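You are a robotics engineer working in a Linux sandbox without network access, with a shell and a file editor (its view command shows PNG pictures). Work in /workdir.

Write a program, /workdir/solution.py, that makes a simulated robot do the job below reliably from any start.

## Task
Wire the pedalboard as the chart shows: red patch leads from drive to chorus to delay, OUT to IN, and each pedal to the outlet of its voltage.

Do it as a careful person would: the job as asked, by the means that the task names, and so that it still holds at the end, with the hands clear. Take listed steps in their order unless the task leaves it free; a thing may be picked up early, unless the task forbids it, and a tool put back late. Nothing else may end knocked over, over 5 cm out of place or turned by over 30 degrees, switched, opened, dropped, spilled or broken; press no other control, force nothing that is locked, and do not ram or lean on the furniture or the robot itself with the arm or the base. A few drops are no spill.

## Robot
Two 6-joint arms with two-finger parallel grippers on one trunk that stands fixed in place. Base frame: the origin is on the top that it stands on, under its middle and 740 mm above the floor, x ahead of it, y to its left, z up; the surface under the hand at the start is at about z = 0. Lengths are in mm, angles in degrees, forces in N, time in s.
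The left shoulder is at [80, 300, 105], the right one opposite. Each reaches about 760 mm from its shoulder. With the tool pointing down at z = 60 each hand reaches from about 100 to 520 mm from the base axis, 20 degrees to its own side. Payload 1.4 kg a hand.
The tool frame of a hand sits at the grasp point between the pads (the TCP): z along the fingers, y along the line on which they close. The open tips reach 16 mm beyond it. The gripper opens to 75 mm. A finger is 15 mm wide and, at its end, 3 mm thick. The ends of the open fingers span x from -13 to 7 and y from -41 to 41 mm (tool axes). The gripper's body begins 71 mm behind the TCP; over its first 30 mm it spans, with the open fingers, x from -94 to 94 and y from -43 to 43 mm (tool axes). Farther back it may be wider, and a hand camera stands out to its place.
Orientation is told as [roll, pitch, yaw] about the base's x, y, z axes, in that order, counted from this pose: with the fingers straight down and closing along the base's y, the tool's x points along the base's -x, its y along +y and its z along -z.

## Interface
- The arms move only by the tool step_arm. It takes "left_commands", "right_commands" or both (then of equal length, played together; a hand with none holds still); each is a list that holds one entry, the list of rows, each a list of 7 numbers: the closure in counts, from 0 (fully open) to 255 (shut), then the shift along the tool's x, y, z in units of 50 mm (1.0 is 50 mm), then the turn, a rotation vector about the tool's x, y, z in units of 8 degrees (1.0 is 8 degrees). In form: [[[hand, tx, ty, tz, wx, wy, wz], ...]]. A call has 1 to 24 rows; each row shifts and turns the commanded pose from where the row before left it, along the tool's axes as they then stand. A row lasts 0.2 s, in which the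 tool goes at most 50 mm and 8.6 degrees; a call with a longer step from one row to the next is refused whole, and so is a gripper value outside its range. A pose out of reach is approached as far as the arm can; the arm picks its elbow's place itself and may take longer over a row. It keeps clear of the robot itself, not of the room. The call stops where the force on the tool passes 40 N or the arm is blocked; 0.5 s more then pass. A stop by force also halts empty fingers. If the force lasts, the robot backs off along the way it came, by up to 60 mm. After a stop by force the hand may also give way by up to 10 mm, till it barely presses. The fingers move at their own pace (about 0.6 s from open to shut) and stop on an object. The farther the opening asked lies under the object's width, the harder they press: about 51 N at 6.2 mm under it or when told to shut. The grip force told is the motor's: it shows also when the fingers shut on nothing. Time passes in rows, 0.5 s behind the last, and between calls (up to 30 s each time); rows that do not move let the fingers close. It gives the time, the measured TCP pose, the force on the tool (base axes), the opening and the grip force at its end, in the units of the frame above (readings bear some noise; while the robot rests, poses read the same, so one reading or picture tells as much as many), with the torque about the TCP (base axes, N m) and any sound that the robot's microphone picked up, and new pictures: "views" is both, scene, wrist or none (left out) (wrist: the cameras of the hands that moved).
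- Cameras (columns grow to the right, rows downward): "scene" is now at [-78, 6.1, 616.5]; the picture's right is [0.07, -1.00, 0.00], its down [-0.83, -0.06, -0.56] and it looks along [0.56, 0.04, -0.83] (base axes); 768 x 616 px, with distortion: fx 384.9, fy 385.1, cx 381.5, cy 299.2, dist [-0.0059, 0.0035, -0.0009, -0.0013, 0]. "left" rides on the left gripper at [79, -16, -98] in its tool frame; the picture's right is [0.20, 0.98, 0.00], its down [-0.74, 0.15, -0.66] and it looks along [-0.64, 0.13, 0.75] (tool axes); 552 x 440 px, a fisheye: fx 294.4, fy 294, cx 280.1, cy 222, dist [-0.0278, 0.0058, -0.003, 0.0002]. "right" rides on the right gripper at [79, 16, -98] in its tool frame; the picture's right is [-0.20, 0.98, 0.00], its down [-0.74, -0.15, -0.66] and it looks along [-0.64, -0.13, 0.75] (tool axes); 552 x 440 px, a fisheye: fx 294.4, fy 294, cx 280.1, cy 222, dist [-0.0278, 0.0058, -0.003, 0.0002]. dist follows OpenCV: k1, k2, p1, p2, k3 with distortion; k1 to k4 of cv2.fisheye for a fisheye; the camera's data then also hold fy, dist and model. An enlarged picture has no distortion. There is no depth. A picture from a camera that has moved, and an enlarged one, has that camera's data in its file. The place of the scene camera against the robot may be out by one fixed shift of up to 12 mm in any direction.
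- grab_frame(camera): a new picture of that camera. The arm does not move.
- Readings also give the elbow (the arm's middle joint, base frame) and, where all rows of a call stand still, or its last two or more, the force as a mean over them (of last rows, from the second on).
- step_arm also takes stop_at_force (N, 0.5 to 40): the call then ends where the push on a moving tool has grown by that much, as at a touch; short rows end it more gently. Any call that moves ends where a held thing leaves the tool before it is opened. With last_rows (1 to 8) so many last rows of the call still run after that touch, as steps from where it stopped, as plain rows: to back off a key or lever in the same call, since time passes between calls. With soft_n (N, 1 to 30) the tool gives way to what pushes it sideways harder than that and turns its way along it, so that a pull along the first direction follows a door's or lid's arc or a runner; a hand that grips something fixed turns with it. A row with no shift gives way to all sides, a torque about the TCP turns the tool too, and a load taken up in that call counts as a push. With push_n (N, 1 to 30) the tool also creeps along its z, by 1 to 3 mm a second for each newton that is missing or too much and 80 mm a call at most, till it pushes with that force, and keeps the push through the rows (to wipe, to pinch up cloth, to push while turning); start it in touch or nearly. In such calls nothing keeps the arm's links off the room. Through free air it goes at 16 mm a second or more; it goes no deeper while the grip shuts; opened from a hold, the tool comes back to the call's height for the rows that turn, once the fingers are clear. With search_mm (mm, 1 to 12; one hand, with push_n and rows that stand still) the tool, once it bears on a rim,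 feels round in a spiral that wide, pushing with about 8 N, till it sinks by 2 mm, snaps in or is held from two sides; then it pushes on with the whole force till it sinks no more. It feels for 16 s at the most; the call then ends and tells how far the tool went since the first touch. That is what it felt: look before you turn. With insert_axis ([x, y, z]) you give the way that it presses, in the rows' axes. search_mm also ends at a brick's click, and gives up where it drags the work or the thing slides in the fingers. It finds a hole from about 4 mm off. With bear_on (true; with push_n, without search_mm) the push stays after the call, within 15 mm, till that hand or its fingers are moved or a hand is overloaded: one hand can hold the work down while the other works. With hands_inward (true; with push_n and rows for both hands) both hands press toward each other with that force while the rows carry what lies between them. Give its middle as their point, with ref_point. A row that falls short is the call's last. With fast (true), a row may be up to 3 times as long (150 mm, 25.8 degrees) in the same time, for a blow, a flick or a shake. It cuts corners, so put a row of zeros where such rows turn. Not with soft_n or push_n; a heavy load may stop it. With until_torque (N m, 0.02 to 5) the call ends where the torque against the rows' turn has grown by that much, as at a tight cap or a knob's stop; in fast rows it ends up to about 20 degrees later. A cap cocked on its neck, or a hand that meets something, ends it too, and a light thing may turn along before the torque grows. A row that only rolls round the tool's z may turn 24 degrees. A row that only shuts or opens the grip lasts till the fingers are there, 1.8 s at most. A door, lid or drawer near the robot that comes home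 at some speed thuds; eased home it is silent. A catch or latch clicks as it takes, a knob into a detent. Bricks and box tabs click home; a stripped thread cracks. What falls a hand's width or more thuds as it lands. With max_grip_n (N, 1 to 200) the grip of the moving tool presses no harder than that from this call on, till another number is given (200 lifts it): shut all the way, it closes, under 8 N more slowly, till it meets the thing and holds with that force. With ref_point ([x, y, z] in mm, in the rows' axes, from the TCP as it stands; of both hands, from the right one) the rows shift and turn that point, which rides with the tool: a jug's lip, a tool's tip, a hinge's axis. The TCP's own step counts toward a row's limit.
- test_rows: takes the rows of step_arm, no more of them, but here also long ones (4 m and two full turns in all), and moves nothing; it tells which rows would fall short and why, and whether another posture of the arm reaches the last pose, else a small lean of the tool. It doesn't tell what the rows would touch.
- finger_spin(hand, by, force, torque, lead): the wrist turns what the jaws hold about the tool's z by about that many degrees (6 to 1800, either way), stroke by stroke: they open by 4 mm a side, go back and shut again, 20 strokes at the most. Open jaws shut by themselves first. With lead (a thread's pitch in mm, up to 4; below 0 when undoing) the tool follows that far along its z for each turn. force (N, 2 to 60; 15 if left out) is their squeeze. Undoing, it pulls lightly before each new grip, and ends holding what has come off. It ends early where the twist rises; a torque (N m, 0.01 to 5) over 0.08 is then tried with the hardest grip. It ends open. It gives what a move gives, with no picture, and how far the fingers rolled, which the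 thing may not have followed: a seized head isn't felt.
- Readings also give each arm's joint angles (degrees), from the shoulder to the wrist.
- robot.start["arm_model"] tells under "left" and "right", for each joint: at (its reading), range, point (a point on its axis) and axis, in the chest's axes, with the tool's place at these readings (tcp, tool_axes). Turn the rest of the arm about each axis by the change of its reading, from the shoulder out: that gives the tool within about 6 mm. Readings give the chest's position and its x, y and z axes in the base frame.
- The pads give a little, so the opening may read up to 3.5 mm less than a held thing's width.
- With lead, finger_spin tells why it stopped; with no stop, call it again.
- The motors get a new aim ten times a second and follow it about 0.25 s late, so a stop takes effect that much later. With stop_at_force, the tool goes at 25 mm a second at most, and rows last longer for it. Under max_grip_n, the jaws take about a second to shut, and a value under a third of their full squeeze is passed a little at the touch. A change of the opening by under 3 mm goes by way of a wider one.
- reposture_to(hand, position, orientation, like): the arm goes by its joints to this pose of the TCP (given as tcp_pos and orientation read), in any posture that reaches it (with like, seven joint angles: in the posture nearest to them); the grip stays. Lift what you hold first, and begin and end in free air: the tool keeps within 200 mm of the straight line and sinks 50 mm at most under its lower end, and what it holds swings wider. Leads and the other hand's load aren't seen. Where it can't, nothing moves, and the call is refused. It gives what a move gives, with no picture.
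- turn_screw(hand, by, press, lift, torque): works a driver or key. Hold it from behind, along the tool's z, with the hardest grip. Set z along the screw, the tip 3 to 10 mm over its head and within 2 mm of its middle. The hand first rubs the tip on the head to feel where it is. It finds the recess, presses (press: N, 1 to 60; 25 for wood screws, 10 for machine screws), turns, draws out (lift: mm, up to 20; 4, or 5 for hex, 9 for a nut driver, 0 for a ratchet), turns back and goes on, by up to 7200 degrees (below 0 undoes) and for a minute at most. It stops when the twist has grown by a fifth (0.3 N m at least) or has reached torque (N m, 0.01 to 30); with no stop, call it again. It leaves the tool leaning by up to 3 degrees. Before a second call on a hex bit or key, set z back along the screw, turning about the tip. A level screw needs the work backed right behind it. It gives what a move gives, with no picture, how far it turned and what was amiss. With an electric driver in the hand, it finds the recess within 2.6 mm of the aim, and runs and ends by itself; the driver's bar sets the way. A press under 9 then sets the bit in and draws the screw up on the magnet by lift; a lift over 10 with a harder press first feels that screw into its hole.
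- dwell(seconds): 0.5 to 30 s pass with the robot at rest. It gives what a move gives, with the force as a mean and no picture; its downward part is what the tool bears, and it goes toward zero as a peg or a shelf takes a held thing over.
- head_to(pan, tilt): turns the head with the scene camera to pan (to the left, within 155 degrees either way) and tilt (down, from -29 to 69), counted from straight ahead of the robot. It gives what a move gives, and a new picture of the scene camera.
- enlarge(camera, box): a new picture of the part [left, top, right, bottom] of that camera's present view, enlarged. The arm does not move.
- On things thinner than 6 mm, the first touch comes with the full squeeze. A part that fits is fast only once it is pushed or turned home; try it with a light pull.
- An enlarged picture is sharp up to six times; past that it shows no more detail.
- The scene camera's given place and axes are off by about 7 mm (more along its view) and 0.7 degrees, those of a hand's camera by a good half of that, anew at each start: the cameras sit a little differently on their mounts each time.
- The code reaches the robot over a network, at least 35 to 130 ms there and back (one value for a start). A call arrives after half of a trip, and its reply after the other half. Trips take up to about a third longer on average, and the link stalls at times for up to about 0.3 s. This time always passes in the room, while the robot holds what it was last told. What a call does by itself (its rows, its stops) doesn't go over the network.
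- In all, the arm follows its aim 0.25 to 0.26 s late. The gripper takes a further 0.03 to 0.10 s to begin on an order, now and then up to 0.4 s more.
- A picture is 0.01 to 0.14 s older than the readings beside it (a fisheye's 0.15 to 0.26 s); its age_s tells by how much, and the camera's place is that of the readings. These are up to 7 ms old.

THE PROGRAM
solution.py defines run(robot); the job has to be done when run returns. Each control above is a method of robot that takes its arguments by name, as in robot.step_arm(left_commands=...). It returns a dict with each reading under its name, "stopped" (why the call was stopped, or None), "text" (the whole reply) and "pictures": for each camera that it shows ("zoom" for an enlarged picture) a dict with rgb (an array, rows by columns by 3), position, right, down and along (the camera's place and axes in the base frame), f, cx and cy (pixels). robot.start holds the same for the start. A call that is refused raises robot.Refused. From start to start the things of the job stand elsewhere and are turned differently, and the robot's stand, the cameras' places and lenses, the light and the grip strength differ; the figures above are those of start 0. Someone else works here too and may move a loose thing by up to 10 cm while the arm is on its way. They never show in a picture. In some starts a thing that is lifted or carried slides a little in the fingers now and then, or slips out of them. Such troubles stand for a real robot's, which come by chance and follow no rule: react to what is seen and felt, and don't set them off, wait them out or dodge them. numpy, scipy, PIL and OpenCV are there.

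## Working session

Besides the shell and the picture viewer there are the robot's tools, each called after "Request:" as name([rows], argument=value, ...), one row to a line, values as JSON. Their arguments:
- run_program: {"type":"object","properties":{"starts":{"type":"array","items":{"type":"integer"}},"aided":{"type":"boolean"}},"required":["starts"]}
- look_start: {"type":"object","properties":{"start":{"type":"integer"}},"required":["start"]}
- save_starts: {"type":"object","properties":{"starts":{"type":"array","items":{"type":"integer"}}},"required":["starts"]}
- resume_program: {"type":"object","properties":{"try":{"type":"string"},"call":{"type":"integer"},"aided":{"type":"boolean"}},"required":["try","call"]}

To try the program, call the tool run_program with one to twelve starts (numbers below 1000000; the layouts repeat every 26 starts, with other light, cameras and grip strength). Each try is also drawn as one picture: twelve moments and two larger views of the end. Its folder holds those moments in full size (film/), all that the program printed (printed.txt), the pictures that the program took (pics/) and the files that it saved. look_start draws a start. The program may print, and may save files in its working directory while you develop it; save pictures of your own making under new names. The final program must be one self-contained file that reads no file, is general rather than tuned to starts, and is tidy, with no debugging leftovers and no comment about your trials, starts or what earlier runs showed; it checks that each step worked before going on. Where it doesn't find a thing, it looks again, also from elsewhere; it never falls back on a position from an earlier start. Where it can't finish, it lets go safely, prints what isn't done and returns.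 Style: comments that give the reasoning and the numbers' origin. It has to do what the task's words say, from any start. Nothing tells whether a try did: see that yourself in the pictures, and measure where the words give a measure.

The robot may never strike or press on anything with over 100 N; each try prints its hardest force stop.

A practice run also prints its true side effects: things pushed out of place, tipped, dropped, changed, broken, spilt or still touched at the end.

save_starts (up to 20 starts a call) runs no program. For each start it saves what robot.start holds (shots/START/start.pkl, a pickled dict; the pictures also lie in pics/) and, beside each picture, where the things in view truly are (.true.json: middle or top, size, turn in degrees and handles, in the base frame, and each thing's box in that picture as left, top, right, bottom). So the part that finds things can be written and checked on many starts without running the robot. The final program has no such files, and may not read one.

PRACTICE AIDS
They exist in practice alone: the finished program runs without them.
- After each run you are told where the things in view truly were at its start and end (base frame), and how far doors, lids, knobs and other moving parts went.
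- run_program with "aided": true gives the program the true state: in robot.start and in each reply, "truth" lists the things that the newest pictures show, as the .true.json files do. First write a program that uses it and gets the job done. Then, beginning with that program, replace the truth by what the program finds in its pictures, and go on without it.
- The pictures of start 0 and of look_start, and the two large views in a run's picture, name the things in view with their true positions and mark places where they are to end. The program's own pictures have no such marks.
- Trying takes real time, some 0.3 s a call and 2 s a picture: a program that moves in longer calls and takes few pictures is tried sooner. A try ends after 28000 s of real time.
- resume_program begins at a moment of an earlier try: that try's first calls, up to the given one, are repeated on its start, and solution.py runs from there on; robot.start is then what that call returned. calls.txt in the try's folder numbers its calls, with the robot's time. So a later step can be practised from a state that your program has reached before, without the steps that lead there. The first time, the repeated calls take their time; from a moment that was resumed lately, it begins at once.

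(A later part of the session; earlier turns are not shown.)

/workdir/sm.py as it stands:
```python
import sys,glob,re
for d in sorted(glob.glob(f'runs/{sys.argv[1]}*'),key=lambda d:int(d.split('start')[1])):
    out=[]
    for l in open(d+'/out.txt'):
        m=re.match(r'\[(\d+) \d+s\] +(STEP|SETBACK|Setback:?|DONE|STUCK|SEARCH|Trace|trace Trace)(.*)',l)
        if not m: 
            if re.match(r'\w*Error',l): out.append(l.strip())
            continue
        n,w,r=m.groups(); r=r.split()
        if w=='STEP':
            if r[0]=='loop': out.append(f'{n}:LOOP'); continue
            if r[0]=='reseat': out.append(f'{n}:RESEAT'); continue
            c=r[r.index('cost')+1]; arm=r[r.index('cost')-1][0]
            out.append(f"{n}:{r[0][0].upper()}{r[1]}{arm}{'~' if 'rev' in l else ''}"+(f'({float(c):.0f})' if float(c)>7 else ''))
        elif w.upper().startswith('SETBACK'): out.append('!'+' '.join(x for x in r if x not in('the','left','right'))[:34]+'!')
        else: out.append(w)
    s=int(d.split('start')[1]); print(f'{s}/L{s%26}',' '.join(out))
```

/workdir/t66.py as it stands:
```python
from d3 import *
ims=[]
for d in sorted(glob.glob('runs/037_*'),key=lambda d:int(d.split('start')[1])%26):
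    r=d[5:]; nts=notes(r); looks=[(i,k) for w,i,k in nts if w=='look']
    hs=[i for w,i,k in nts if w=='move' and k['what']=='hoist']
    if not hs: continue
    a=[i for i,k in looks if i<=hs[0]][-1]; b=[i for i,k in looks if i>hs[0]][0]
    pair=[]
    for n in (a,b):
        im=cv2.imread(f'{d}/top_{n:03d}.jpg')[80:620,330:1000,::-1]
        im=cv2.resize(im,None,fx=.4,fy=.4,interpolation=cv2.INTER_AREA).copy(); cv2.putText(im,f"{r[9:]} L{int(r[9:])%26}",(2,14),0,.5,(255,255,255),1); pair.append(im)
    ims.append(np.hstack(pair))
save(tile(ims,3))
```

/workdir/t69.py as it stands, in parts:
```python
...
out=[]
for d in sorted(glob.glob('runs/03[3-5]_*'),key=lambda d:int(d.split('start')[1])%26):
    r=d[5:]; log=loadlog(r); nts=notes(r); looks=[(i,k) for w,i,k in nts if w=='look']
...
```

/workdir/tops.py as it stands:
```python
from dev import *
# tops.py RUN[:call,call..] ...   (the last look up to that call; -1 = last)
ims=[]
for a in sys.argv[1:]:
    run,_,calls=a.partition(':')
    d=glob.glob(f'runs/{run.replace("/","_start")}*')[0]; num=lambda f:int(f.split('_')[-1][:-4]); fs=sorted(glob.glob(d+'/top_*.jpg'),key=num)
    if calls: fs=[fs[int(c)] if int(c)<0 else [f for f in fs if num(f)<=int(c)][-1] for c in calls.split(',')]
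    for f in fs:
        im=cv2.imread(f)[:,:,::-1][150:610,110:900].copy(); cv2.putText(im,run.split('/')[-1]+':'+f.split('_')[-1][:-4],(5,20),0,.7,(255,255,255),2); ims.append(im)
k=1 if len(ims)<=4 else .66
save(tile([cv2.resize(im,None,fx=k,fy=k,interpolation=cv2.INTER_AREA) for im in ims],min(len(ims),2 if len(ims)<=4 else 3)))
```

Request:
run_program(starts=[291,268,269,278,282,293,273,276,277,280,272,317])

```text
start 291: the program ran to its end; ended at 743 s after 686 calls; force stops 0; side effects: none; picture: runs/037_start291/film.png
truly, at the start (base frame, mm): red patch lead middle [216.0, 229.0, 3.0]; patch plug middle [237.0, 127.0, 7.0], turned -45.0 degrees; patch plug middle [197.0, 127.0, 7.0], turned -53.0 degrees; red patch lead middle [354.0, 281.0, 3.0]; patch plug middle [358.0, 177.0, 7.0], turned -55.0 degrees; patch plug middle [318.0, 183.0, 7.0], turned -63.0 degrees; black power lead middle [299.0, -217.0, 7.0]; black power plug middle [218.0, -93.0, 6.0], turned 12.0 degrees; black power plug middle [255.0, -72.0, 5.0], turned 24.0 degrees; black power lead middle [322.0, -136.0, 4.0]; black power plug middle [330.0, 12.0, 5.0], turned -10.0 degrees; black power plug middle [370.0, 8.0, 5.0], turned -9.0 degrees; black power lead middle [309.0, -204.0, 4.0]; black power plug middle [449.0, -262.0, 5.0], turned 54.0 degrees; black power plug middle [425.0, -296.0, 5.0], turned -117.0 degrees; pedalboard middle [471.0, 53.0, 40.0], turned -90.0 degrees
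truly, at the end (base frame, mm): red patch lead middle [293.0, 61.0, 26.0]; patch plug middle [394.0, 91.0, 40.0], turned -89.0 degrees; patch plug middle [394.0, 33.0, 40.0], turned 82.0 degrees; red patch lead middle [293.0, 179.0, 25.0]; patch plug middle [394.0, 209.0, 40.0], turned -89.0 degrees; patch plug middle [394.0, 151.0, 40.0], turned -67.0 degrees; black power lead middle [286.0, 36.0, 20.0]; black power plug middle [388.0, 239.0, 40.0], turned -92.0 degrees; black power plug middle [388.0, -161.0, 40.0], turned 89.0 degrees; black power lead middle [265.0, 11.0, 18.0]; black power plug middle [388.0, -89.0, 40.0], turned -89.0 degrees; black power plug middle [388.0, 121.0, 40.0], turned -87.0 degrees; black power lead middle [255.0, -76.0, 18.0]; black power plug middle [388.0, 3.0, 41.0], turned 82.0 degrees; black power plug middle [388.0, -125.0, 40.0], turned 73.0 degrees; pedalboard middle [471.0, 53.0, 40.0], turned -90.0 degrees

start 268: the program ran to its end; ended at 916 s after 840 calls; force stops 0; side effects: none; picture: runs/037_start268/film.png
truly, at the start (base frame, mm): red patch lead middle [144.0, 331.0, 3.0]; patch plug middle [204.0, 246.0, 7.0], turned -22.0 degrees; patch plug middle [167.0, 230.0, 7.0], turned -30.0 degrees; red patch lead middle [267.0, 366.0, 3.0]; patch plug middle [301.0, 267.0, 7.0], turned -38.0 degrees; patch plug middle [262.0, 262.0, 7.0], turned -45.0 degrees; black power lead middle [228.0, -26.0, 4.0]; black power plug middle [139.0, 96.0, 5.0], turned -150.0 degrees; black power plug middle [172.0, 112.0, 5.0], turned -157.0 degrees; black power lead middle [262.0, -87.0, 7.0]; black power plug middle [269.0, 63.0, 5.0], turned 166.0 degrees; black power plug middle [306.0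, 56.0, 5.0], turned 176.0 degrees; black power lead middle [321.0, -139.0, 4.0]; black power plug middle [473.0, -148.0, 5.0], turned -103.0 degrees; black power plug middle [462.0, -188.0, 5.0], turned -103.0 degrees; pedalboard middle [416.0, 204.0, 40.0], turned -91.0 degrees
truly, at the end (base frame, mm): red patch lead middle [248.0, 343.0, 26.0]; patch plug middle [341.0, 303.0, 40.0], turned -80.0 degrees; patch plug middle [342.0, 361.0, 40.0], turned 89.0 degrees; red patch lead middle [240.0, 218.0, 35.0]; patch plug middle [340.0, 243.0, 40.0], turned -86.0 degrees; patch plug middle [339.0, 185.0, 40.0], turned -15.0 degrees; black power lead middle [214.0, 59.0, 19.0]; black power plug middle [330.0, 28.0, 40.0], turned -91.0 degrees; black power plug middle [332.0, 155.0, 40.0], turned 91.0 degrees; black power lead middle [256.0, 151.0, 22.0]; black power plug middle [331.0, 63.0, 40.0], turned 74.0 degrees; black power plug middle [334.0, 273.0, 40.0], turned 90.0 degrees; black power lead middle [270.0, 200.0, 30.0]; black power plug middle [336.0, 391.0, 40.0], turned -89.0 degrees; black power plug middle [330.0, -8.0, 40.0], turned 89.0 degrees; pedalboard middle [416.0, 204.0, 40.0], turned -91.0 degrees

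start 269: the program ran to its end; ended at 873 s after 826 calls; force stops 0; side effects: none; picture: runs/037_start269/film.png
truly, at the start (base frame, mm): red patch lead middle [228.0, 280.0, 3.0]; patch plug middle [234.0, 176.0, 7.0], turned -54.0 degrees; patch plug middle [195.0, 181.0, 7.0], turned -61.0 degrees; red patch lead middle [284.0, 278.0, 3.0]; patch plug middle [312.0, 177.0, 7.0], turned -41.0 degrees; patch plug middle [272.0, 174.0, 7.0], turned -49.0 degrees; black power lead middle [230.0, -136.0, 3.0]; black power plug middle [176.0, 5.0, 5.0], turned -165.0 degrees; black power plug middle [215.0, 14.0, 5.0], turned -168.0 degrees; black power lead middle [338.0, -94.0, 31.0]; black power plug middle [264.0, 21.0, 5.0], turned 32.0 degrees; black power plug middle [298.0, 41.0, 6.0], turned 39.0 degrees; black power lead middle [186.0, -164.0, 3.0]; black power plug middle [324.0, -218.0, 6.0], turned -126.0 degrees; black power plug middle [307.0, -256.0, 6.0], turned -170.0 degrees; pedalboard middle [415.0, 71.0, 40.0], turned -90.0 degrees
truly, at the end (base frame, mm): red patch lead middle [237.0, 84.0, 26.0]; patch plug middle [338.0, 109.0, 40.0], turned -88.0 degrees; patch plug middle [338.0, 51.0, 40.0], turned -8.0 degrees; red patch lead middle [236.0, 196.0, 27.0]; patch plug middle [338.0, 227.0, 40.0], turned -89.0 degrees; patch plug middle [338.0, 169.0, 40.0], turned 75.0 degrees; black power lead middle [261.0, 56.0, 31.0]; black power plug middle [331.0, 256.0, 40.0], turned -89.0 degrees; black power plug middle [332.0, -143.0, 40.0], turned 87.0 degrees; black power lead middle [220.0, 21.0, 18.0]; black power plug middle [332.0, -71.0, 40.0], turned -86.0 degrees; black power plug middle [331.0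, 138.0, 40.0], turned 91.0 degrees; black power lead middle [221.0, -81.0, 16.0]; black power plug middle [332.0, -107.0, 40.0], turned -91.0 degrees; black power plug middle [332.0, 21.0, 40.0], turned 54.0 degrees; pedalboard middle [415.0, 71.0, 40.0], turned -90.0 degrees

start 278: the program ran to its end; ended at 788 s after 689 calls; force stops 0; side effects: none; picture: runs/037_start278/film.png
truly, at the start (base frame, mm): red patch lead middle [160.0, 320.0, 3.0]; patch plug middle [226.0, 239.0, 7.0], turned -18.0 degrees; patch plug middle [191.0, 220.0, 7.0], turned -25.0 degrees; red patch lead middle [357.0, 312.0, 3.0]; patch plug middle [333.0, 211.0, 7.0], turned -143.0 degrees; patch plug middle [296.0, 227.0, 7.0], turned -52.0 degrees; black power lead middle [269.0, -1.0, 3.0]; black power plug middle [183.0, 122.0, 5.0], turned -152.0 degrees; black power plug middle [218.0, 141.0, 5.0], turned -151.0 degrees; black power lead middle [279.0, -95.0, 3.0]; black power plug middle [288.0, 54.0, 6.0], turned -111.0 degrees; black power plug middle [326.0, 48.0, 6.0], turned -180.0 degrees; black power lead middle [428.0, -154.0, 2.0]; black power plug middle [574.0, -189.0, 6.0], turned -105.0 degrees; black power plug middle [561.0, -226.0, 6.0], turned 58.0 degrees; pedalboard middle [466.0, 127.0, 40.0], turned -91.0 degrees
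truly, at the end (base frame, mm): red patch lead middle [288.0, 138.0, 24.0]; patch plug middle [390.0, 167.0, 40.0], turned -90.0 degrees; patch plug middle [389.0, 109.0, 40.0], turned -76.0 degrees; red patch lead middle [290.0, 256.0, 27.0]; patch plug middle [392.0, 285.0, 40.0], turned -90.0 degrees; patch plug middle [391.0, 227.0, 40.0], turned 84.0 degrees; black power lead middle [258.0, 92.0, 18.0]; black power plug middle [380.0, -13.0, 40.0], turned 82.0 degrees; black power plug middle [384.0, 197.0, 40.0], turned -92.0 degrees; black power lead middle [289.0, 116.0, 28.0]; black power plug middle [379.0, -85.0, 40.0], turned -90.0 degrees; black power plug middle [386.0, 315.0, 40.0], turned -92.0 degrees; black power lead middle [244.0, 12.0, 26.0]; black power plug middle [381.0, 79.0, 41.0], turned -61.0 degrees; black power plug middle [379.0, -49.0, 40.0], turned -90.0 degrees; pedalboard middle [466.0, 127.0, 40.0], turned -91.0 degrees

start 282: the program ran to its end; ended at 909 s after 818 calls; force stops 0; side effects: none; picture: runs/037_start282/film.png
truly, at the start (base frame, mm): red patch lead middle [208.0, 376.0, 3.0]; patch plug middle [271.0, 293.0, 7.0], turned -20.0 degrees; patch plug middle [235.0, 275.0, 7.0], turned -28.0 degrees; red patch lead middle [344.0, 401.0, 3.0]; patch plug middle [360.0, 297.0, 7.0], turned -97.0 degrees; patch plug middle [320.0, 299.0, 7.0], turned -35.0 degrees; black power lead middle [261.0, 13.0, 2.0]; black power plug middle [190.0, 146.0, 6.0], turned 28.0 degrees; black power plug middle [228.0, 160.0, 6.0], turned 31.0 degrees; black power lead middle [366.0, 60.0, 2.0]; black power plug middle [298.0, 194.0, 6.0], turned 27.0 degrees; black power plug middle [336.0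, 207.0, 6.0], turned 30.0 degrees; black power lead middle [446.0, -150.0, 2.0]; black power plug middle [600.0, -145.0, 6.0], turned -105.0 degrees; black power plug middle [585.0, -182.0, 6.0], turned -105.0 degrees; pedalboard middle [460.0, 143.0, 40.0], turned -90.0 degrees
truly, at the end (base frame, mm): red patch lead middle [281.0, 152.0, 28.0]; patch plug middle [383.0, 181.0, 40.0], turned -89.0 degrees; patch plug middle [383.0, 123.0, 40.0], turned 86.0 degrees; red patch lead middle [281.0, 268.0, 26.0]; patch plug middle [382.0, 299.0, 40.0], turned -88.0 degrees; patch plug middle [382.0, 241.0, 40.0], turned 81.0 degrees; black power lead middle [254.0, 106.0, 24.0]; black power plug middle [376.0, 211.0, 40.0], turned -89.0 degrees; black power plug middle [377.0, 1.0, 40.0], turned -62.0 degrees; black power lead middle [294.0, 129.0, 29.0]; black power plug middle [378.0, -71.0, 40.0], turned -86.0 degrees; black power plug middle [376.0, 328.0, 40.0], turned -91.0 degrees; black power lead middle [241.0, 17.0, 26.0]; black power plug middle [377.0, 92.0, 40.0], turned -81.0 degrees; black power plug middle [378.0, -35.0, 40.0], turned 94.0 degrees; pedalboard middle [460.0, 143.0, 40.0], turned -90.0 degrees

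start 293: the program ran to its end; ended at 693 s after 629 calls; force stops 0; side effects: none; picture: runs/037_start293/film.png
truly, at the start (base frame, mm): red patch lead middle [214.0, 290.0, 3.0]; patch plug middle [233.0, 187.0, 7.0], turned -34.0 degrees; patch plug middle [193.0, 188.0, 7.0], turned -32.0 degrees; red patch lead middle [280.0, 283.0, 3.0]; patch plug middle [342.0, 199.0, 7.0], turned -101.0 degrees; patch plug middle [306.0, 182.0, 7.0], turned -17.0 degrees; black power lead middle [255.0, -43.0, 3.0]; black power plug middle [183.0, 90.0, 5.0], turned -161.0 degrees; black power plug middle [221.0, 103.0, 5.0], turned -160.0 degrees; black power lead middle [236.0, -97.0, 3.0]; black power plug middle [300.0, 39.0, 6.0], turned -85.0 degrees; black power plug middle [333.0, 17.0, 6.0], turned -24.0 degrees; black power lead middle [450.0, -171.0, 2.0]; black power plug middle [603.0, -163.0, 6.0], turned -106.0 degrees; black power plug middle [588.0, -199.0, 6.0], turned -106.0 degrees; pedalboard middle [471.0, 103.0, 40.0], turned -90.0 degrees
truly, at the end (base frame, mm): red patch lead middle [293.0, 111.0, 25.0]; patch plug middle [394.0, 141.0, 40.0], turned -89.0 degrees; patch plug middle [394.0, 83.0, 40.0], turned -81.0 degrees; red patch lead middle [294.0, 229.0, 22.0]; patch plug middle [394.0, 259.0, 40.0], turned -89.0 degrees; patch plug middle [394.0, 201.0, 40.0], turned -83.0 degrees; black power lead middle [264.0, 63.0, 17.0]; black power plug middle [388.0, -39.0, 40.0], turned 78.0 degrees; black power plug middle [388.0, 171.0, 40.0], turned -83.0 degrees; black power lead middle [287.0, 91.0, 21.0]; black power plug middle [388.0, -111.0, 40.0], turned -114.0 degrees; black power plug middle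 [388.0, 289.0, 40.0], turned -85.0 degrees; black power lead middle [252.0, -23.0, 24.0]; black power plug middle [388.0, 53.0, 40.0], turned -101.0 degrees; black power plug middle [388.0, -75.0, 40.0], turned 91.0 degrees; pedalboard middle [471.0, 103.0, 40.0], turned -90.0 degrees

start 273: the program ran to its end; ended at 731 s after 647 calls; force stops 0; side effects: none; picture: runs/037_start273/film.png
truly, at the start (base frame, mm): red patch lead middle [235.0, 212.0, 3.0]; patch plug middle [219.0, 109.0, 7.0], turned -66.0 degrees; patch plug middle [181.0, 122.0, 7.0], turned -74.0 degrees; red patch lead middle [342.0, 304.0, 3.0]; patch plug middle [340.0, 199.0, 7.0], turned -58.0 degrees; patch plug middle [301.0, 208.0, 7.0], turned -66.0 degrees; black power lead middle [274.0, -37.0, 2.0]; black power plug middle [271.0, 119.0, 6.0], turned 11.0 degrees; black power plug middle [309.0, 105.0, 6.0], turned 8.0 degrees; black power lead middle [291.0, -223.0, 3.0]; black power plug middle [276.0, -73.0, 6.0], turned -6.0 degrees; black power plug middle [317.0, -75.0, 5.0], turned 175.0 degrees; black power lead middle [350.0, -270.0, 4.0]; black power plug middle [498.0, -244.0, 6.0], turned -71.0 degrees; black power plug middle [501.0, -284.0, 6.0], turned 91.0 degrees; pedalboard middle [463.0, 43.0, 40.0], turned -91.0 degrees
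truly, at the end (base frame, mm): red patch lead middle [285.0, 56.0, 25.0]; patch plug middle [387.0, 83.0, 40.0], turned -90.0 degrees; patch plug middle [385.0, 25.0, 40.0], turned 81.0 degrees; red patch lead middle [288.0, 173.0, 27.0]; patch plug middle [390.0, 201.0, 40.0], turned -90.0 degrees; patch plug middle [389.0, 143.0, 40.0], turned 77.0 degrees; black power lead middle [256.0, 8.0, 21.0]; black power plug middle [381.0, 113.0, 40.0], turned -91.0 degrees; black power plug middle [376.0, -97.0, 40.0], turned -58.0 degrees; black power lead middle [302.0, 34.0, 27.0]; black power plug middle [374.0, -169.0, 40.0], turned 84.0 degrees; black power plug middle [384.0, 231.0, 40.0], turned -91.0 degrees; black power lead middle [242.0, -76.0, 16.0]; black power plug middle [375.0, -133.0, 40.0], turned 83.0 degrees; black power plug middle [378.0, -5.0, 40.0], turned -95.0 degrees; steel rule middle [170.0, 590.0, 201.0], turned 8.0 degrees

start 276: the program ran to its end; ended at 696 s after 631 calls; force stops 0; side effects: none; picture: runs/037_start276/film.png
truly, at the start (base frame, mm): red patch lead middle [158.0, 188.0, 3.0]; patch plug middle [234.0, 115.0, 7.0], turned -11.0 degrees; patch plug middle [201.0, 93.0, 7.0], turned -19.0 degrees; red patch lead middle [347.0, 284.0, 3.0]; patch plug middle [351.0, 179.0, 7.0], turned -55.0 degrees; patch plug middle [311.0, 186.0, 7.0], turned -63.0 degrees; black power lead middle [268.0, -129.0, 3.0]; black power plug middle [220.0, 13.0, 5.0], turned -167.0 degrees; black power plug middle [258.0, 22.0, 5.0], turned -168.0 degrees; black power lead middle [374.0, -96.0, 2.0]; black power plug middle [312.0, 41.0, 6.0], turned 24.0 degrees; black power plug middle [351.0,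 53.0, 6.0], turned 27.0 degrees; black power lead middle [307.0, -259.0, 3.0]; black power plug middle [439.0, -329.0, 6.0], turned 52.0 degrees; black power plug middle [417.0, -363.0, 6.0], turned -48.0 degrees; pedalboard middle [462.0, -11.0, 40.0], turned -89.0 degrees
truly, at the end (base frame, mm): red patch lead middle [285.0, -5.0, 24.0]; patch plug middle [385.0, 25.0, 40.0], turned -87.0 degrees; patch plug middle [386.0, -33.0, 40.0], turned -74.0 degrees; red patch lead middle [282.0, 111.0, 27.0]; patch plug middle [382.0, 143.0, 40.0], turned -87.0 degrees; patch plug middle [384.0, 85.0, 40.0], turned -77.0 degrees; black power lead middle [257.0, -56.0, 18.0]; black power plug middle [382.0, -155.0, 40.0], turned 86.0 degrees; black power plug middle [378.0, 55.0, 40.0], turned -50.0 degrees; black power lead middle [248.0, -146.0, 16.0]; black power plug middle [383.0, -191.0, 40.0], turned -91.0 degrees; black power plug middle [380.0, -63.0, 40.0], turned -95.0 degrees; black power lead middle [307.0, -30.0, 30.0]; black power plug middle [375.0, 173.0, 40.0], turned 93.0 degrees; black power plug middle [384.0, -227.0, 40.0], turned 87.0 degrees; pedalboard middle [463.0, -11.0, 40.0], turned -89.0 degrees

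start 277: the program ran to its end; ended at 1249 s after 1462 calls; force stops 0; side effects: none; picture: runs/037_start277/film.png
truly, at the start (base frame, mm): red patch lead middle [184.0, 296.0, 3.0]; patch plug middle [209.0, 194.0, 7.0], turned -9.0 degrees; patch plug middle [169.0, 194.0, 7.0], turned -7.0 degrees; red patch lead middle [249.0, 280.0, 3.0]; patch plug middle [296.0, 187.0, 7.0], turned -153.0 degrees; patch plug middle [258.0, 175.0, 7.0], turned -148.0 degrees; black power lead middle [245.0, -117.0, 3.0]; black power plug middle [163.0, 11.0, 6.0], turned 24.0 degrees; black power plug middle [201.0, 26.0, 6.0], turned 14.0 degrees; black power lead middle [228.0, -69.0, 3.0]; black power plug middle [239.0, 78.0, 5.0], turned -13.0 degrees; black power plug middle [279.0, 75.0, 5.0], turned -9.0 degrees; black power lead middle [366.0, -268.0, 2.0]; black power plug middle [516.0, -256.0, 6.0], turned -83.0 degrees; black power plug middle [514.0, -296.0, 6.0], turned -75.0 degrees; pedalboard middle [409.0, 50.0, 40.0], turned -89.0 degrees
truly, at the end (base frame, mm): red patch lead middle [231.0, 59.0, 26.0]; patch plug middle [331.0, 87.0, 40.0], turned -86.0 degrees; patch plug middle [332.0, 29.0, 40.0], turned 77.0 degrees; red patch lead middle [228.0, 173.0, 27.0]; patch plug middle [329.0, 205.0, 40.0], turned -87.0 degrees; patch plug middle [330.0, 147.0, 40.0], turned 72.0 degrees; black power lead middle [251.0, 33.0, 31.0]; black power plug middle [329.0, -165.0, 40.0], turned -100.0 degrees; black power plug middle [322.0, 234.0, 40.0], turned 89.0 degrees; black power lead middle [215.0, 4.0, 17.0]; black power plug middle [328.0, -93.0, 40.0], turned -87.0 degrees; black power plug middle [324.0, 116.0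, 40.0], turned -86.0 degrees; black power lead middle [224.0, -112.0, 24.0]; black power plug middle [326.0, -2.0, 40.0], turned 96.0 degrees; black power plug middle [329.0, -129.0, 40.0], turned -86.0 degrees; pedalboard middle [409.0, 50.0, 40.0], turned -89.0 degrees

start 280: the program ran to its end; ended at 795 s after 708 calls; force stops 0; side effects: none; picture: runs/037_start280/film.png
truly, at the start (base frame, mm): red patch lead middle [249.0, 328.0, 3.0]; patch plug middle [269.0, 225.0, 7.0], turned -5.0 degrees; patch plug middle [229.0, 225.0, 7.0], turned -39.0 degrees; red patch lead middle [292.0, 190.0, 3.0]; patch plug middle [323.0, 99.0, 7.0], turned 8.0 degrees; patch plug middle [286.0, 84.0, 7.0], turned -150.0 degrees; black power lead middle [292.0, -190.0, 3.0]; black power plug middle [229.0, -45.0, 6.0], turned 176.0 degrees; black power plug middle [271.0, -48.0, 6.0], turned -33.0 degrees; black power lead middle [299.0, -175.0, 4.0]; black power plug middle [304.0, -22.0, 5.0], turned -10.0 degrees; black power plug middle [343.0, -33.0, 5.0], turned -11.0 degrees; black power lead middle [322.0, -367.0, 2.0]; black power plug middle [455.0, -296.0, 6.0], turned -62.0 degrees; black power plug middle [469.0, -334.0, 6.0], turned -59.0 degrees; pedalboard middle [461.0, -2.0, 40.0], turned -90.0 degrees
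truly, at the end (base frame, mm): red patch lead middle [282.0, 122.0, 27.0]; patch plug middle [383.0, 153.0, 40.0], turned -89.0 degrees; patch plug middle [384.0, 95.0, 40.0], turned -85.0 degrees; red patch lead middle [289.0, 27.0, 24.0]; patch plug middle [384.0, 35.0, 40.0], turned -87.0 degrees; patch plug middle [384.0, -23.0, 40.0], turned 77.0 degrees; black power lead middle [254.0, -44.0, 18.0]; black power plug middle [379.0, -145.0, 40.0], turned -54.0 degrees; black power plug middle [377.0, 65.0, 40.0], turned -82.0 degrees; black power lead middle [309.0, -18.0, 31.0]; black power plug middle [377.0, 183.0, 40.0], turned 93.0 degrees; black power plug middle [380.0, -217.0, 40.0], turned -89.0 degrees; black power lead middle [245.0, -132.0, 17.0]; black power plug middle [379.0, -181.0, 40.0], turned -88.0 degrees; black power plug middle [378.0, -53.0, 40.0], turned -92.0 degrees; pedalboard middle [461.0, -2.0, 40.0], turned -90.0 degrees

start 272: the program ran to its end; ended at 750 s after 654 calls; force stops 0; side effects: none; picture: runs/037_start272/film.png
truly, at the start (base frame, mm): red patch lead middle [224.0, 301.0, 7.0]; patch plug middle [243.0, 200.0, 7.0], turned 14.0 degrees; patch plug middle [204.0, 207.0, 9.0], turned 10.0 degrees; red patch lead middle [310.0, 304.0, 3.0]; patch plug middle [361.0, 210.0, 7.0], turned -123.0 degrees; patch plug middle [323.0, 204.0, 7.0], turned 13.0 degrees; black power lead middle [306.0, -164.0, 3.0]; black power plug middle [231.0, -34.0, 6.0], turned -8.0 degrees; black power plug middle [274.0, -16.0, 6.0], turned -113.0 degrees; black power lead middle [272.0, -52.0, 3.0]; black power plug middle [268.0, 102.0, 5.0], turned -3.0 degrees; black power plug middle [309.0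, 89.0, 5.0], turned -4.0 degrees; black power lead middle [375.0, -375.0, 2.0]; black power plug middle [489.0, -277.0, 6.0], turned -50.0 degrees; black power plug middle [511.0, -310.0, 6.0], turned -47.0 degrees; pedalboard middle [471.0, 53.0, 40.0], turned -90.0 degrees
truly, at the end (base frame, mm): red patch lead middle [298.0, 61.0, 32.0]; patch plug middle [394.0, 91.0, 40.0], turned 92.0 degrees; patch plug middle [394.0, 33.0, 40.0], turned 92.0 degrees; red patch lead middle [293.0, 179.0, 28.0]; patch plug middle [394.0, 209.0, 40.0], turned -89.0 degrees; patch plug middle [394.0, 151.0, 40.0], turned 33.0 degrees; black power lead middle [300.0, 53.0, 29.0]; black power plug middle [388.0, 239.0, 40.0], turned -92.0 degrees; black power plug middle [388.0, -161.0, 40.0], turned 95.0 degrees; black power lead middle [264.0, 10.0, 23.0]; black power plug middle [388.0, 121.0, 40.0], turned -101.0 degrees; black power plug middle [388.0, -89.0, 40.0], turned -89.0 degrees; black power lead middle [253.0, -72.0, 18.0]; black power plug middle [388.0, -125.0, 40.0], turned 95.0 degrees; black power plug middle [388.0, 4.0, 40.0], turned -130.0 degrees; pedalboard middle [471.0, 53.0, 40.0], turned -90.0 degrees

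start 317: the program ran to its end; ended at 741 s after 664 calls; force stops 0; side effects: none; picture: runs/037_start317/film.png
truly, at the start (base frame, mm): red patch lead middle [216.0, 229.0, 3.0]; patch plug middle [237.0, 127.0, 7.0], turned -45.0 degrees; patch plug middle [197.0, 127.0, 7.0], turned -53.0 degrees; red patch lead middle [354.0, 281.0, 3.0]; patch plug middle [358.0, 177.0, 7.0], turned -55.0 degrees; patch plug middle [318.0, 183.0, 7.0], turned -63.0 degrees; black power lead middle [299.0, -217.0, 7.0]; black power plug middle [218.0, -93.0, 6.0], turned 12.0 degrees; black power plug middle [255.0, -72.0, 5.0], turned 24.0 degrees; black power lead middle [322.0, -136.0, 4.0]; black power plug middle [330.0, 12.0, 5.0], turned -10.0 degrees; black power plug middle [370.0, 8.0, 5.0], turned -9.0 degrees; black power lead middle [309.0, -204.0, 4.0]; black power plug middle [449.0, -262.0, 5.0], turned 54.0 degrees; black power plug middle [425.0, -296.0, 5.0], turned -117.0 degrees; pedalboard middle [471.0, 53.0, 40.0], turned -90.0 degrees
truly, at the end (base frame, mm): red patch lead middle [293.0, 63.0, 24.0]; patch plug middle [394.0, 91.0, 40.0], turned -88.0 degrees; patch plug middle [394.0, 33.0, 40.0], turned -62.0 degrees; red patch lead middle [293.0, 179.0, 27.0]; patch plug middle [394.0, 209.0, 40.0], turned -89.0 degrees; patch plug middle [394.0, 151.0, 40.0], turned -81.0 degrees; black power lead middle [314.0, 37.0, 32.0]; black power plug middle [388.0, 239.0, 40.0], turned -89.0 degrees; black power plug middle [388.0, -161.0, 40.0], turned 85.0 degrees; black power lead middle [268.0, 11.0, 18.0]; black power plug middle [388.0, -89.0, 40.0], turned -88.0 degrees; black power plug middle [388.0,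 121.0, 40.0], turned -91.0 degrees; black power lead middle [254.0, -66.0, 24.0]; black power plug middle [388.0, 3.0, 40.0], turned -94.0 degrees; black power plug middle [388.0, -125.0, 40.0], turned -90.0 degrees; pedalboard middle [471.0, 53.0, 40.0], turned -90.0 degrees
```

```bash
cd /workdir && cp -r src src_old11 && python sm.py 037 | cut -c1-900; sed -i "s/runs\/03\[3-5\]_\*/runs\/037_*/; s/save(tile(ims\[:18\],3)); save(tile(ims\[18:\],3),'b')/save(tile(ims,3))/" t66.py && python t66.py
```

```text
268/L8 50:H8r 117:P2l 166:P3l 207:C1r~ !arm was stopped on its way down! 229:C1l !arm was stopped (out of reach)! 247:C1l(13) !arm was stopped (out of reach)! 264:P0l(14) 320:P1l !arm was held back! 364:P1l 409:H4r 469:C5r 516:C5r 550:P5l 608:P9l(11) 660:H7r 727:C6r 763:P6l 815:LOOP DONE
269/L9 49:H6r(9) 108:H5r 177:T9l(16) 204:T9l(18) 224:P2l 280:P3r 323:P1l(10) 373:P0l 414:C4r 457:P4l 505:P7r 578:T9l(22) 605:H8r(22) !hand holds 16.7 mm instead of 10.8! 630:C8r~(19) !hand holds 17.4 mm instead of 10.8! 657:C9r(18) 683:H9r 741:P8r 801:LOOP DONE
272/L12 46:H8r 109:H5r 165:P3l(9) 225:P2l 265:P0l(14) 312:P1l 355:T4r(8) 385:P4l 438:P9r 540:H6r 595:P7r DONE
273/L13 46:H8r 108:H5r 167:P3l 228:P2r 273:P1l(14) 325:P0l 368:C4r 411:P4l 460:P9r 523:H6r 580:P7r DONE
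276/L16 46:H6r 104:H4r 164:H8r 222:P3l 272:P2r 325:P0l(19) 380:P1l 426:C5r 467:P5l 513:P7r 579:P9r DONE
277/L17 46:H8r 107:H6r !arm can't reach! !in letting go: arm can't reach! 154:T6l(18) 184:H6r(12) !arm was stopped (out of reach)! !in letting go: arm can't reach! 207:C6r~(13) !arm was stopped (out of reach)! !in letting go: arm can't reach! 229:H7r(10) !arm was stopped (out of reach)! !in letting go: arm can't reach! 252:C7r~(14) !arm was stopped (out of reach)! !in letting go: arm can't reach! 275:H6r(16) !arm was stopped (out of reach)! !in letting go: arm can't reach! 298:H7r(14) !arm was stopped (out of reach)! !in letting go: arm can't reach! 319:C6r~(19) !arm was stopped (out of reach)! !in letting go: arm can't reach! 343:T6l(20) 374:H6r(14) !arm was stopped (out of reach)! !in letting go: arm can't reach! 397:C6l~(18) 442:H6r(15) !arm was stopped (out of reach)! !in letting go: arm can't reach! 463:T6r(16) !arm was stopped (out of reach)! !in letting go: arm can't reach! 497:T6
278/L18 46:H6r 113:T8r 134:H8r 193:P1l 245:P0l 288:P3l(7) 338:P2l 377:R8r 427:P9l 481:C7r 517:P7l 565:H4r 623:P5r DONE
280/L20 46:H4r 112:T9r(12) !arm was stopped (stopped in row 1 ! 138:T9r(12) !arm was stopped (stopped in row 1 ! 164:T8r(14) 190:H8r 245:P1l 299:P0r 342:P2l(19) 397:P3l 443:C9r 485:P9l 531:P5r 592:H6r 650:P7r DONE
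282/L22 46:H6r 124:H8r(8) 185:P1l(9) 251:P0l 301:P3l(15) 353:P2l !patch plug doesn't enter its socke! 433:P2l 502:C9r 545:P9l 596:C7r 636:P7l 687:H4r 745:P5r DONE
291/L5 46:H8r 112:H5r 167:P1l 222:P0r 275:P3l(11) 326:P2l 368:C4r 409:T4r 429:P4l 482:P9r 547:T6r(8) 571:H6r 630:P7r DONE
293/L7 46:H4r 110:H6r 170:P2l 226:P3l 273:T1l(10) 291:P1l(8) 335:P0l 375:P7l 429:C5r 470:P5l 516:H9r(10) 573:P8r DONE
317/L5 46:H8r 105:H5r 161:P2l 220:P3r 267:P1l(12) 318:P0l 358:C4r 402:P4l 448:P9r 523:T7r(16) 547:H6r 603:P7r DONE
```

View /workdir/v/a.png

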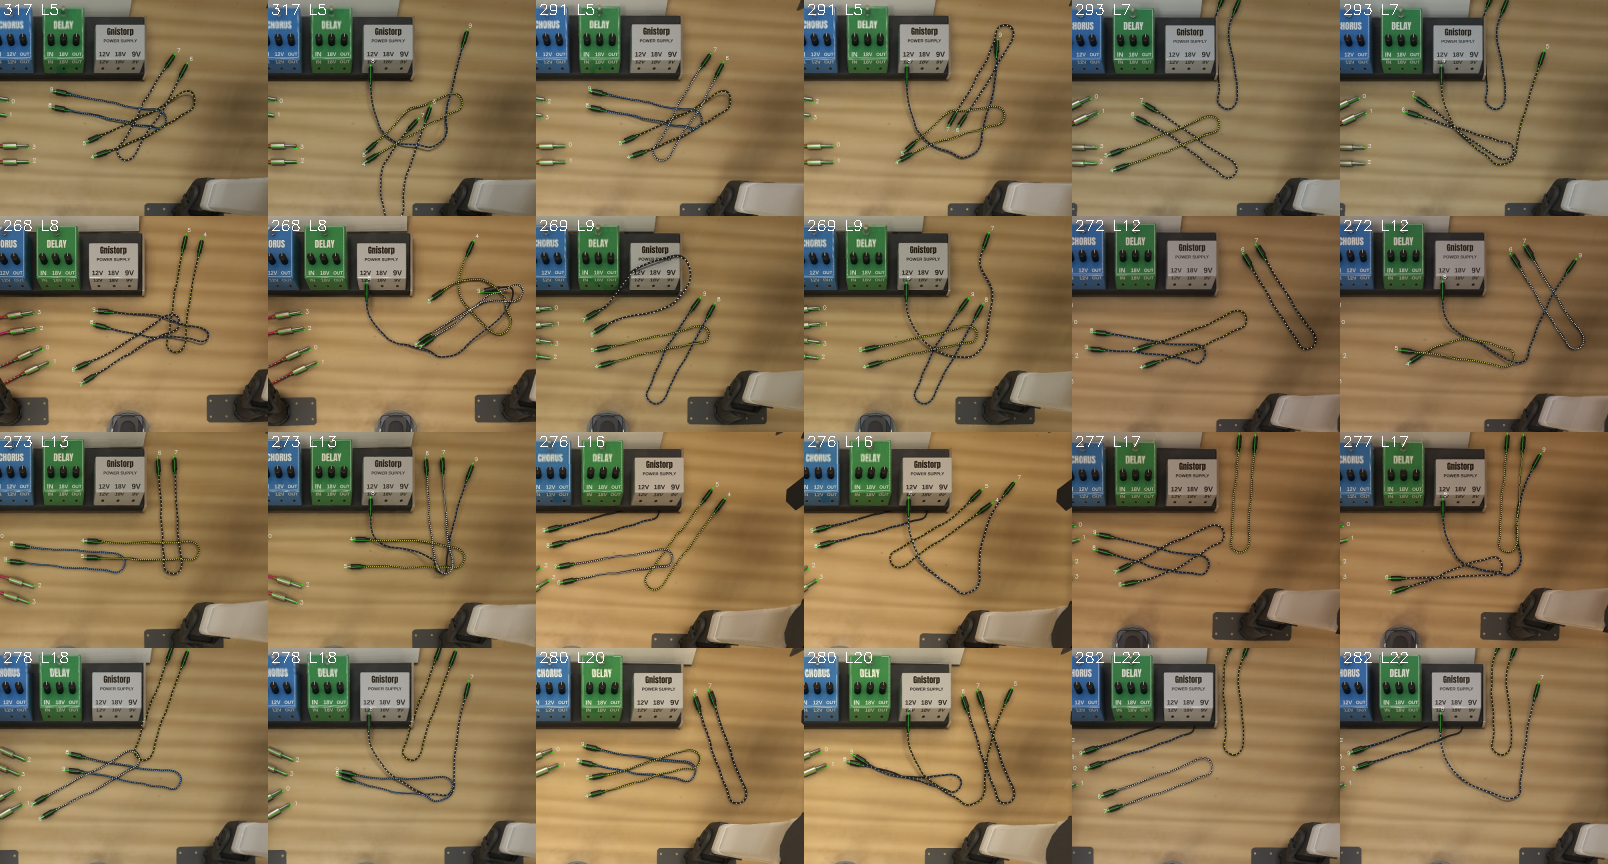

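```bash
cd /workdir && python sm.py 037 | grep "^277" | sed 's/!arm was stopped (out of reach)! !in letting go: arm can.t reach!/XX/g' | cut -c1-1500; grep -n "^\[\(10[5-9]\|1[1-9][0-9]\|20[0-9]\) " runs/037_start277/out.txt | grep -v " down \|trace" | cut -c1-240
```

```text
277/L17 46:H8r 107:H6r !arm can't reach! !in letting go: arm can't reach! 154:T6l(18) 184:H6r(12) XX 207:C6r~(13) XX 229:H7r(10) XX 252:C7r~(14) XX 275:H6r(16) XX 298:H7r(14) XX 319:C6r~(19) XX 343:T6l(20) 374:H6r(14) XX 397:C6l~(18) 442:H6r(15) XX 463:T6r(16) XX 497:T6l(18) 536:C6l~(19) 580:H6r(17) XX 595:T6r(19) XX 610:C6l~(20) 642:C6l~(21) 673:H6r(21) XX 708:T6l(21) 749:T6l(24) !arm was stopped (stopped in row 1 ! 784:C7r~(25) XX 804:H6r(26) !arm was stopped (out of reach)! 827:T6l(27) !arm was stopped (stopped in row 1 ! 852:C6l~(28) 887:H6r(27) 944:P3l(10) 996:P2r 1041:P1l(12) 1091:P0l 1131:C7r(10) 1174:P7l 1221:P9r 1289:H4r 1356:P5r 1414:LOOP 1438:LOOP DONE
54:[107 130s] STEP hoist 6 [-165.5  -31.9] 91 right cost 2.0 ('supply', 2) ([124.0, -447.0], -9) ('pitch', 20, '')
55:[109 139s]    fit 0.54 [ 6.4  3.7 -0.8] [-0.   0.6 -0.4]
59:[113 143s]    round 11.7 0.0
61:[120 149s]    gap 9.6
62:[121 152s]    up 130 [ 0.8 -1.8 -2.2 -0.5  0.8 -0.3] 9.6
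63:[122 153s]    up 169 [-0.2 -1.1 -0.4  0.  -0.  -0.1] 9.6
64:[123 154s]    up 208 [ 3.5  1.8 -3.3 -0.2  0.7 -0.1] 9.6
65:[124 155s]    up 247 [ 2.   0.8 -5.1 -0.5  1.3  0. ] 9.6
66:[125 156s]    up 286 [ 3.5  2.  -5.9 -0.5  1.1 -0.1] 9.6
67:[126 157s]    up 325 [ 6.3  4.3 -4.1 -0.5  0.9 -0.1] 9.6
68:[127 159s]    up 365 [ 5.4  4.5 -2.4 -0.1  0.6 -0.1] 9.6
69:[128 160s]    up 404 [ 6.1  3.9 -2.1  0.8  1.1  0. ] 9.6
70:[129 161s]    up 443 [ 6.5  2.8 -2.  -0.2  0.8  0.4] 9.6
71:[130 162s]    up 482 [-2.   3.1  1.  -0.4 -0.9  0.8] 9.6
72:[131 164s]    up 521 [ 0.1 -1.   2.9  1.  -0.6  0.2] 9.6
73:[132 165s]    up 560 [ 2.4  1.6 -6.4 -0.6  0.6 -0.7] 9.6
74:[133 168s]    short: ["right hand out of reach, approached as far as the arm can: row 9 (row 9: the arm can't take that pose from this posture; short by 12.0 mm and 2.0 degrees)"]
75:[134 168s]    first the right arm was stopped (out of reach)
76:[135 171s]    short: ['right hand out of reach, approached as far as the arm can: row 11 (row 11: joint 4 at its end (1 is at the shoulder); short by 14.0 mm and 8.0 degrees)']
78:[136 172s] Setback: the right arm can't reach
79:[137 175s]    short: ['right hand out of reach, approached as far as the arm can: row 9 (row 9: joint 4 at its end (1 is at the shoulder); short by 14.0 mm and 5.0 degrees)']
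80:[138 175s] Setback in letting go: the right arm can't reach
81:[139 177s]    short: ['right hand out of reach, approached as far as the arm can: row 2 (row 2: joint 4 at its end (1 is at the shoulder); short by 9.0 mm and 3.0 degrees)']
82:[144 177s] look base [-329.5  -55.4] -1.4 [1.0, 1.0, 0.96, 0.79, 1.0, 1.0, 1.0, 0.86, None, 1.0] mates 0-1:14 2-3:14 4-5:12 6-7:14 8-9:12
83:[154 177s] STEP tow 6 [-133.5 -174.5] -35 left cost 18.5 None ([-159.0, -159.0], -34) ([-170.0, -151.0], [-196.0, -136.0])
84:[156 187s]    cable at (np.float64(1.0029438130464405), array([-2.2, -3.8, -0. ]))
88:[160 192s]    pinch 3.1 11.7
89:[164 195s]    towed 3.1 [0.5 1.2 2.6 0.8 0.3 0.2] [ 2.9 -6.2  6.2]
90:[171 201s] look base [-329.5  -55.4] -1.4 [0.99, 0.98, 0.95, 0.79, 1.0, 1.0, 1.0, 0.86, None, 1.0] mates 0-1:14 2-3:14 4-5:14 6-7:14 8-9:14
91:[184 201s] STEP hoist 6 [-150.5 -149.6] -20 right cost 12.1 ('supply', 2) ([124.0, -447.0], -9) ('pitch', 20, '')
92:[185 208s]    short: ['right hand out of reach, approached as far as the arm can: row 1 (row 1: joint 4 at its end (1 is at the shoulder); short by 10.0 mm and 1.0 degrees)']
94:[186 208s] Setback: the right arm was stopped (out of reach)
95:[187 211s]    short: ['right hand out of reach, approached as far as the arm can: row 10 (row 10: joint 4 at its end (1 is at the shoulder); short by 8.0 mm and 2.0 degrees)']
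96:[188 212s] Setback in letting go: the right arm can't reach
97:[189 213s]    short: ['right hand out of reach, approached as far as the arm can: row 2 (row 2: joint 4 at its end (1 is at the shoulder); short by 29.0 mm and 2.0 degrees)']
98:[194 214s] look base [-329.5  -55.4] -1.4 [1.0, 0.98, 0.95, 0.79, 1.0, 1.0, 1.0, 0.81, None, 1.0] mates 0-1:14 2-3:14 4-5:14 6-7:14 8-9:14
99:[207 214s] STEP carry 6 [-150.3 -149.7] -21 right cost 13.4 None ([-85.0, -230.0], -60) ('pitch', -20, 'rev')
100:[208 220s]    short: ['right hand out of reach, approached as far as the arm can: row 1 (row 1: joint 4 at its end (1 is at the shoulder); short by 15.0 mm and 6.0 degrees)']
102:[209 221s] Setback: the right arm was stopped (out of reach)
```

```bash
cd /workdir && grep -n "^\[\(20[5-9]\|2[1-6][0-9]\|3[2-6][0-9]\) " runs/037_start268/out.txt | grep -v "trace\|sight\| tip " | cut -c1-250; python tops.py 037/268:207,229,264,320,364 037/277:107,154,184,207
```

```text
98:[207 239s] STEP carry 1 [-186.5   30.1] -69 right cost 4.2 None ([-130.0, -80.0], -80) ('pitch', -30, 'rev')
99:[209 249s]    fit 0.66 [-6.2  0.6  3.4] [0.  0.2 2.2]
100:[210 251s]    down 19.0 [ 0.1  2.2 13.5  1.6  0.1 -0.3] [-2.2 -6.1 -2.3]
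101:[211 252s]    short: ['right hand out of reach, approached as far as the arm can: row 2 (row 2: the arm would meet the other arm; short by 6.0 mm and 1.0 degrees)']
103:[212 253s] Setback: the right arm was stopped on its way down
104:[214 255s]    short: ['right hand out of reach, approached as far as the arm can: row 4 (row 4: the arm would meet the other arm; short by 14.0 mm and 0.0 degrees)']
105:[214 255s]    refused
106:[221 262s] look base [-338.5 -215.4] 0.6 [0.87, 1.0, None, None, 1.0, 1.0, 0.95, 0.94, None, 0.79] mates 0-1:14 2-3:12 4-5:13 6-7:13 8-9:14
107:[229 262s] STEP carry 1 [-188.9   33.2] -69 left cost 6.9 None ([-130.0, -80.0], -80) ('pitch', 8, '')
108:[230 273s]    short: ["left hand out of reach, approached as far as the arm can: row 21 (row 21: the arm would meet the robot's body; short by 18.0 mm and 1.0 degrees)"]
109:[230 273s]    refused
111:[230 273s] Setback: the left arm was stopped (out of reach)
112:[238 280s] look base [-338.5 -215.4] 0.6 [0.87, 0.99, None, None, 1.0, 1.0, 0.95, 0.94, None, 0.79] mates 0-1:14 2-3:12 4-5:14 6-7:14 8-9:14
113:[247 280s] STEP carry 1 [-188.9   33. ] -69 left cost 12.9 None ([-130.0, -80.0], -80) ('pitch', 8, '')
114:[248 292s]    short: ["left hand out of reach, approached as far as the arm can: row 21 (row 21: the arm would meet the robot's body; short by 22.0 mm and 1.0 degrees)"]
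116:[249 292s] Setback: the left arm was stopped (out of reach)
117:[256 299s] look base [-338.5 -215.4] 0.6 [0.89, 0.99, None, None, 1.0, 1.0, 0.95, 0.93, None, 0.86] mates 0-1:14 2-3:12 4-5:14 6-7:14 8-9:14
118:[264 299s] STEP plug 0 [-151.5   44.2] -67 left cost 14.5 ('chorus', 0) None ('pitch', 20, '')
119:[266 310s]    fit 0.57 [ 1.5 -0.1 -0.9] [-0.   0.3 -1.2]
120:[267 312s]    down 19.0 [ 0.3  0.3  0.8  0.  -0.1  0.4] [-0.8  1.5  2. ]
121:[268 313s]    down 16.0 [ 0.3  0.6  0.2  0.  -0.1  0.2] [0.2 0.6 2.1]
122:[269 314s]    down 6.5 [-1.6 -0.  -0.6 -0.2  0.3  0.1] [ 0.1 -0.6  1.9]
139:[320 354s] STEP plug 1 [-170.7   -6.4] -90 left cost 5.0 ('drive', 2) None ('pitch', 20, '')
140:[323 368s]    fit 0.47 [ 2.6 -0.6 -0.4] [-0.   0.4 -1.2]
141:[324 370s]    down 19.0 [ 1.5 -0.5  1.4  0.  -0.3  0.1] [1.2 0.7 2.3]
142:[325 371s]    down 16.0 [ 0.5  0.1  0.7 -0.   0.1 -0.1] [-1.3  0.1  2.6]
143:[326 372s]    down 6.5 [ 1.8 -0.9  1.1 -0.3 -0.4 -0.1] [-0.3  0.2  3.2]
144:[327 373s]    round 24.0 1.4
145:[328 374s]    down -1 [ 2.1 -1.   3.5 -0.4 -0.6  0.5] [-0.1 -0.3  7. ]
146:[334 379s]    gap 12.6
147:[342 387s]    held back [-7.2 28.3 -1.7  7.6  2.1  3. ]
148:[343 388s]    first the left arm was held back
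150:[356 403s] Setback: the left arm was held back
151:[363 409s] look base [-338.5 -215.4] 0.6 [None, 1.0, None, None, 1.0, 1.0, 0.95, 0.93, None, 0.84] mates 0-1:14 2-3:12 4-5:14 6-7:14 8-9:14
152:[364 409s] STEP plug 1 [-145.3  -46.6] -84 left cost 2.0 ('drive', 2) None ('pitch', 20, '')
153:[366 416s]    wider 0.38 0.38
154:[366 416s]    fit 0.38 [ 3.  -1.   0.2] [ 0.   0.1 -0.8]
155:[367 418s]    down 19.0 [0.3 1.3 0.4 0.1 0.  0.5] [2.3 0.3 2. ]
156:[368 419s]    down 16.0 [ 1.1 -1.3  1.2 -0.2 -0.2  0.1] [0.9 0.4 2.6]
157:[369 420s]    down 6.5 [-1.4  1.2  0.   0.   0.2  0. ] [-0.7 -0.3  2.2]
```

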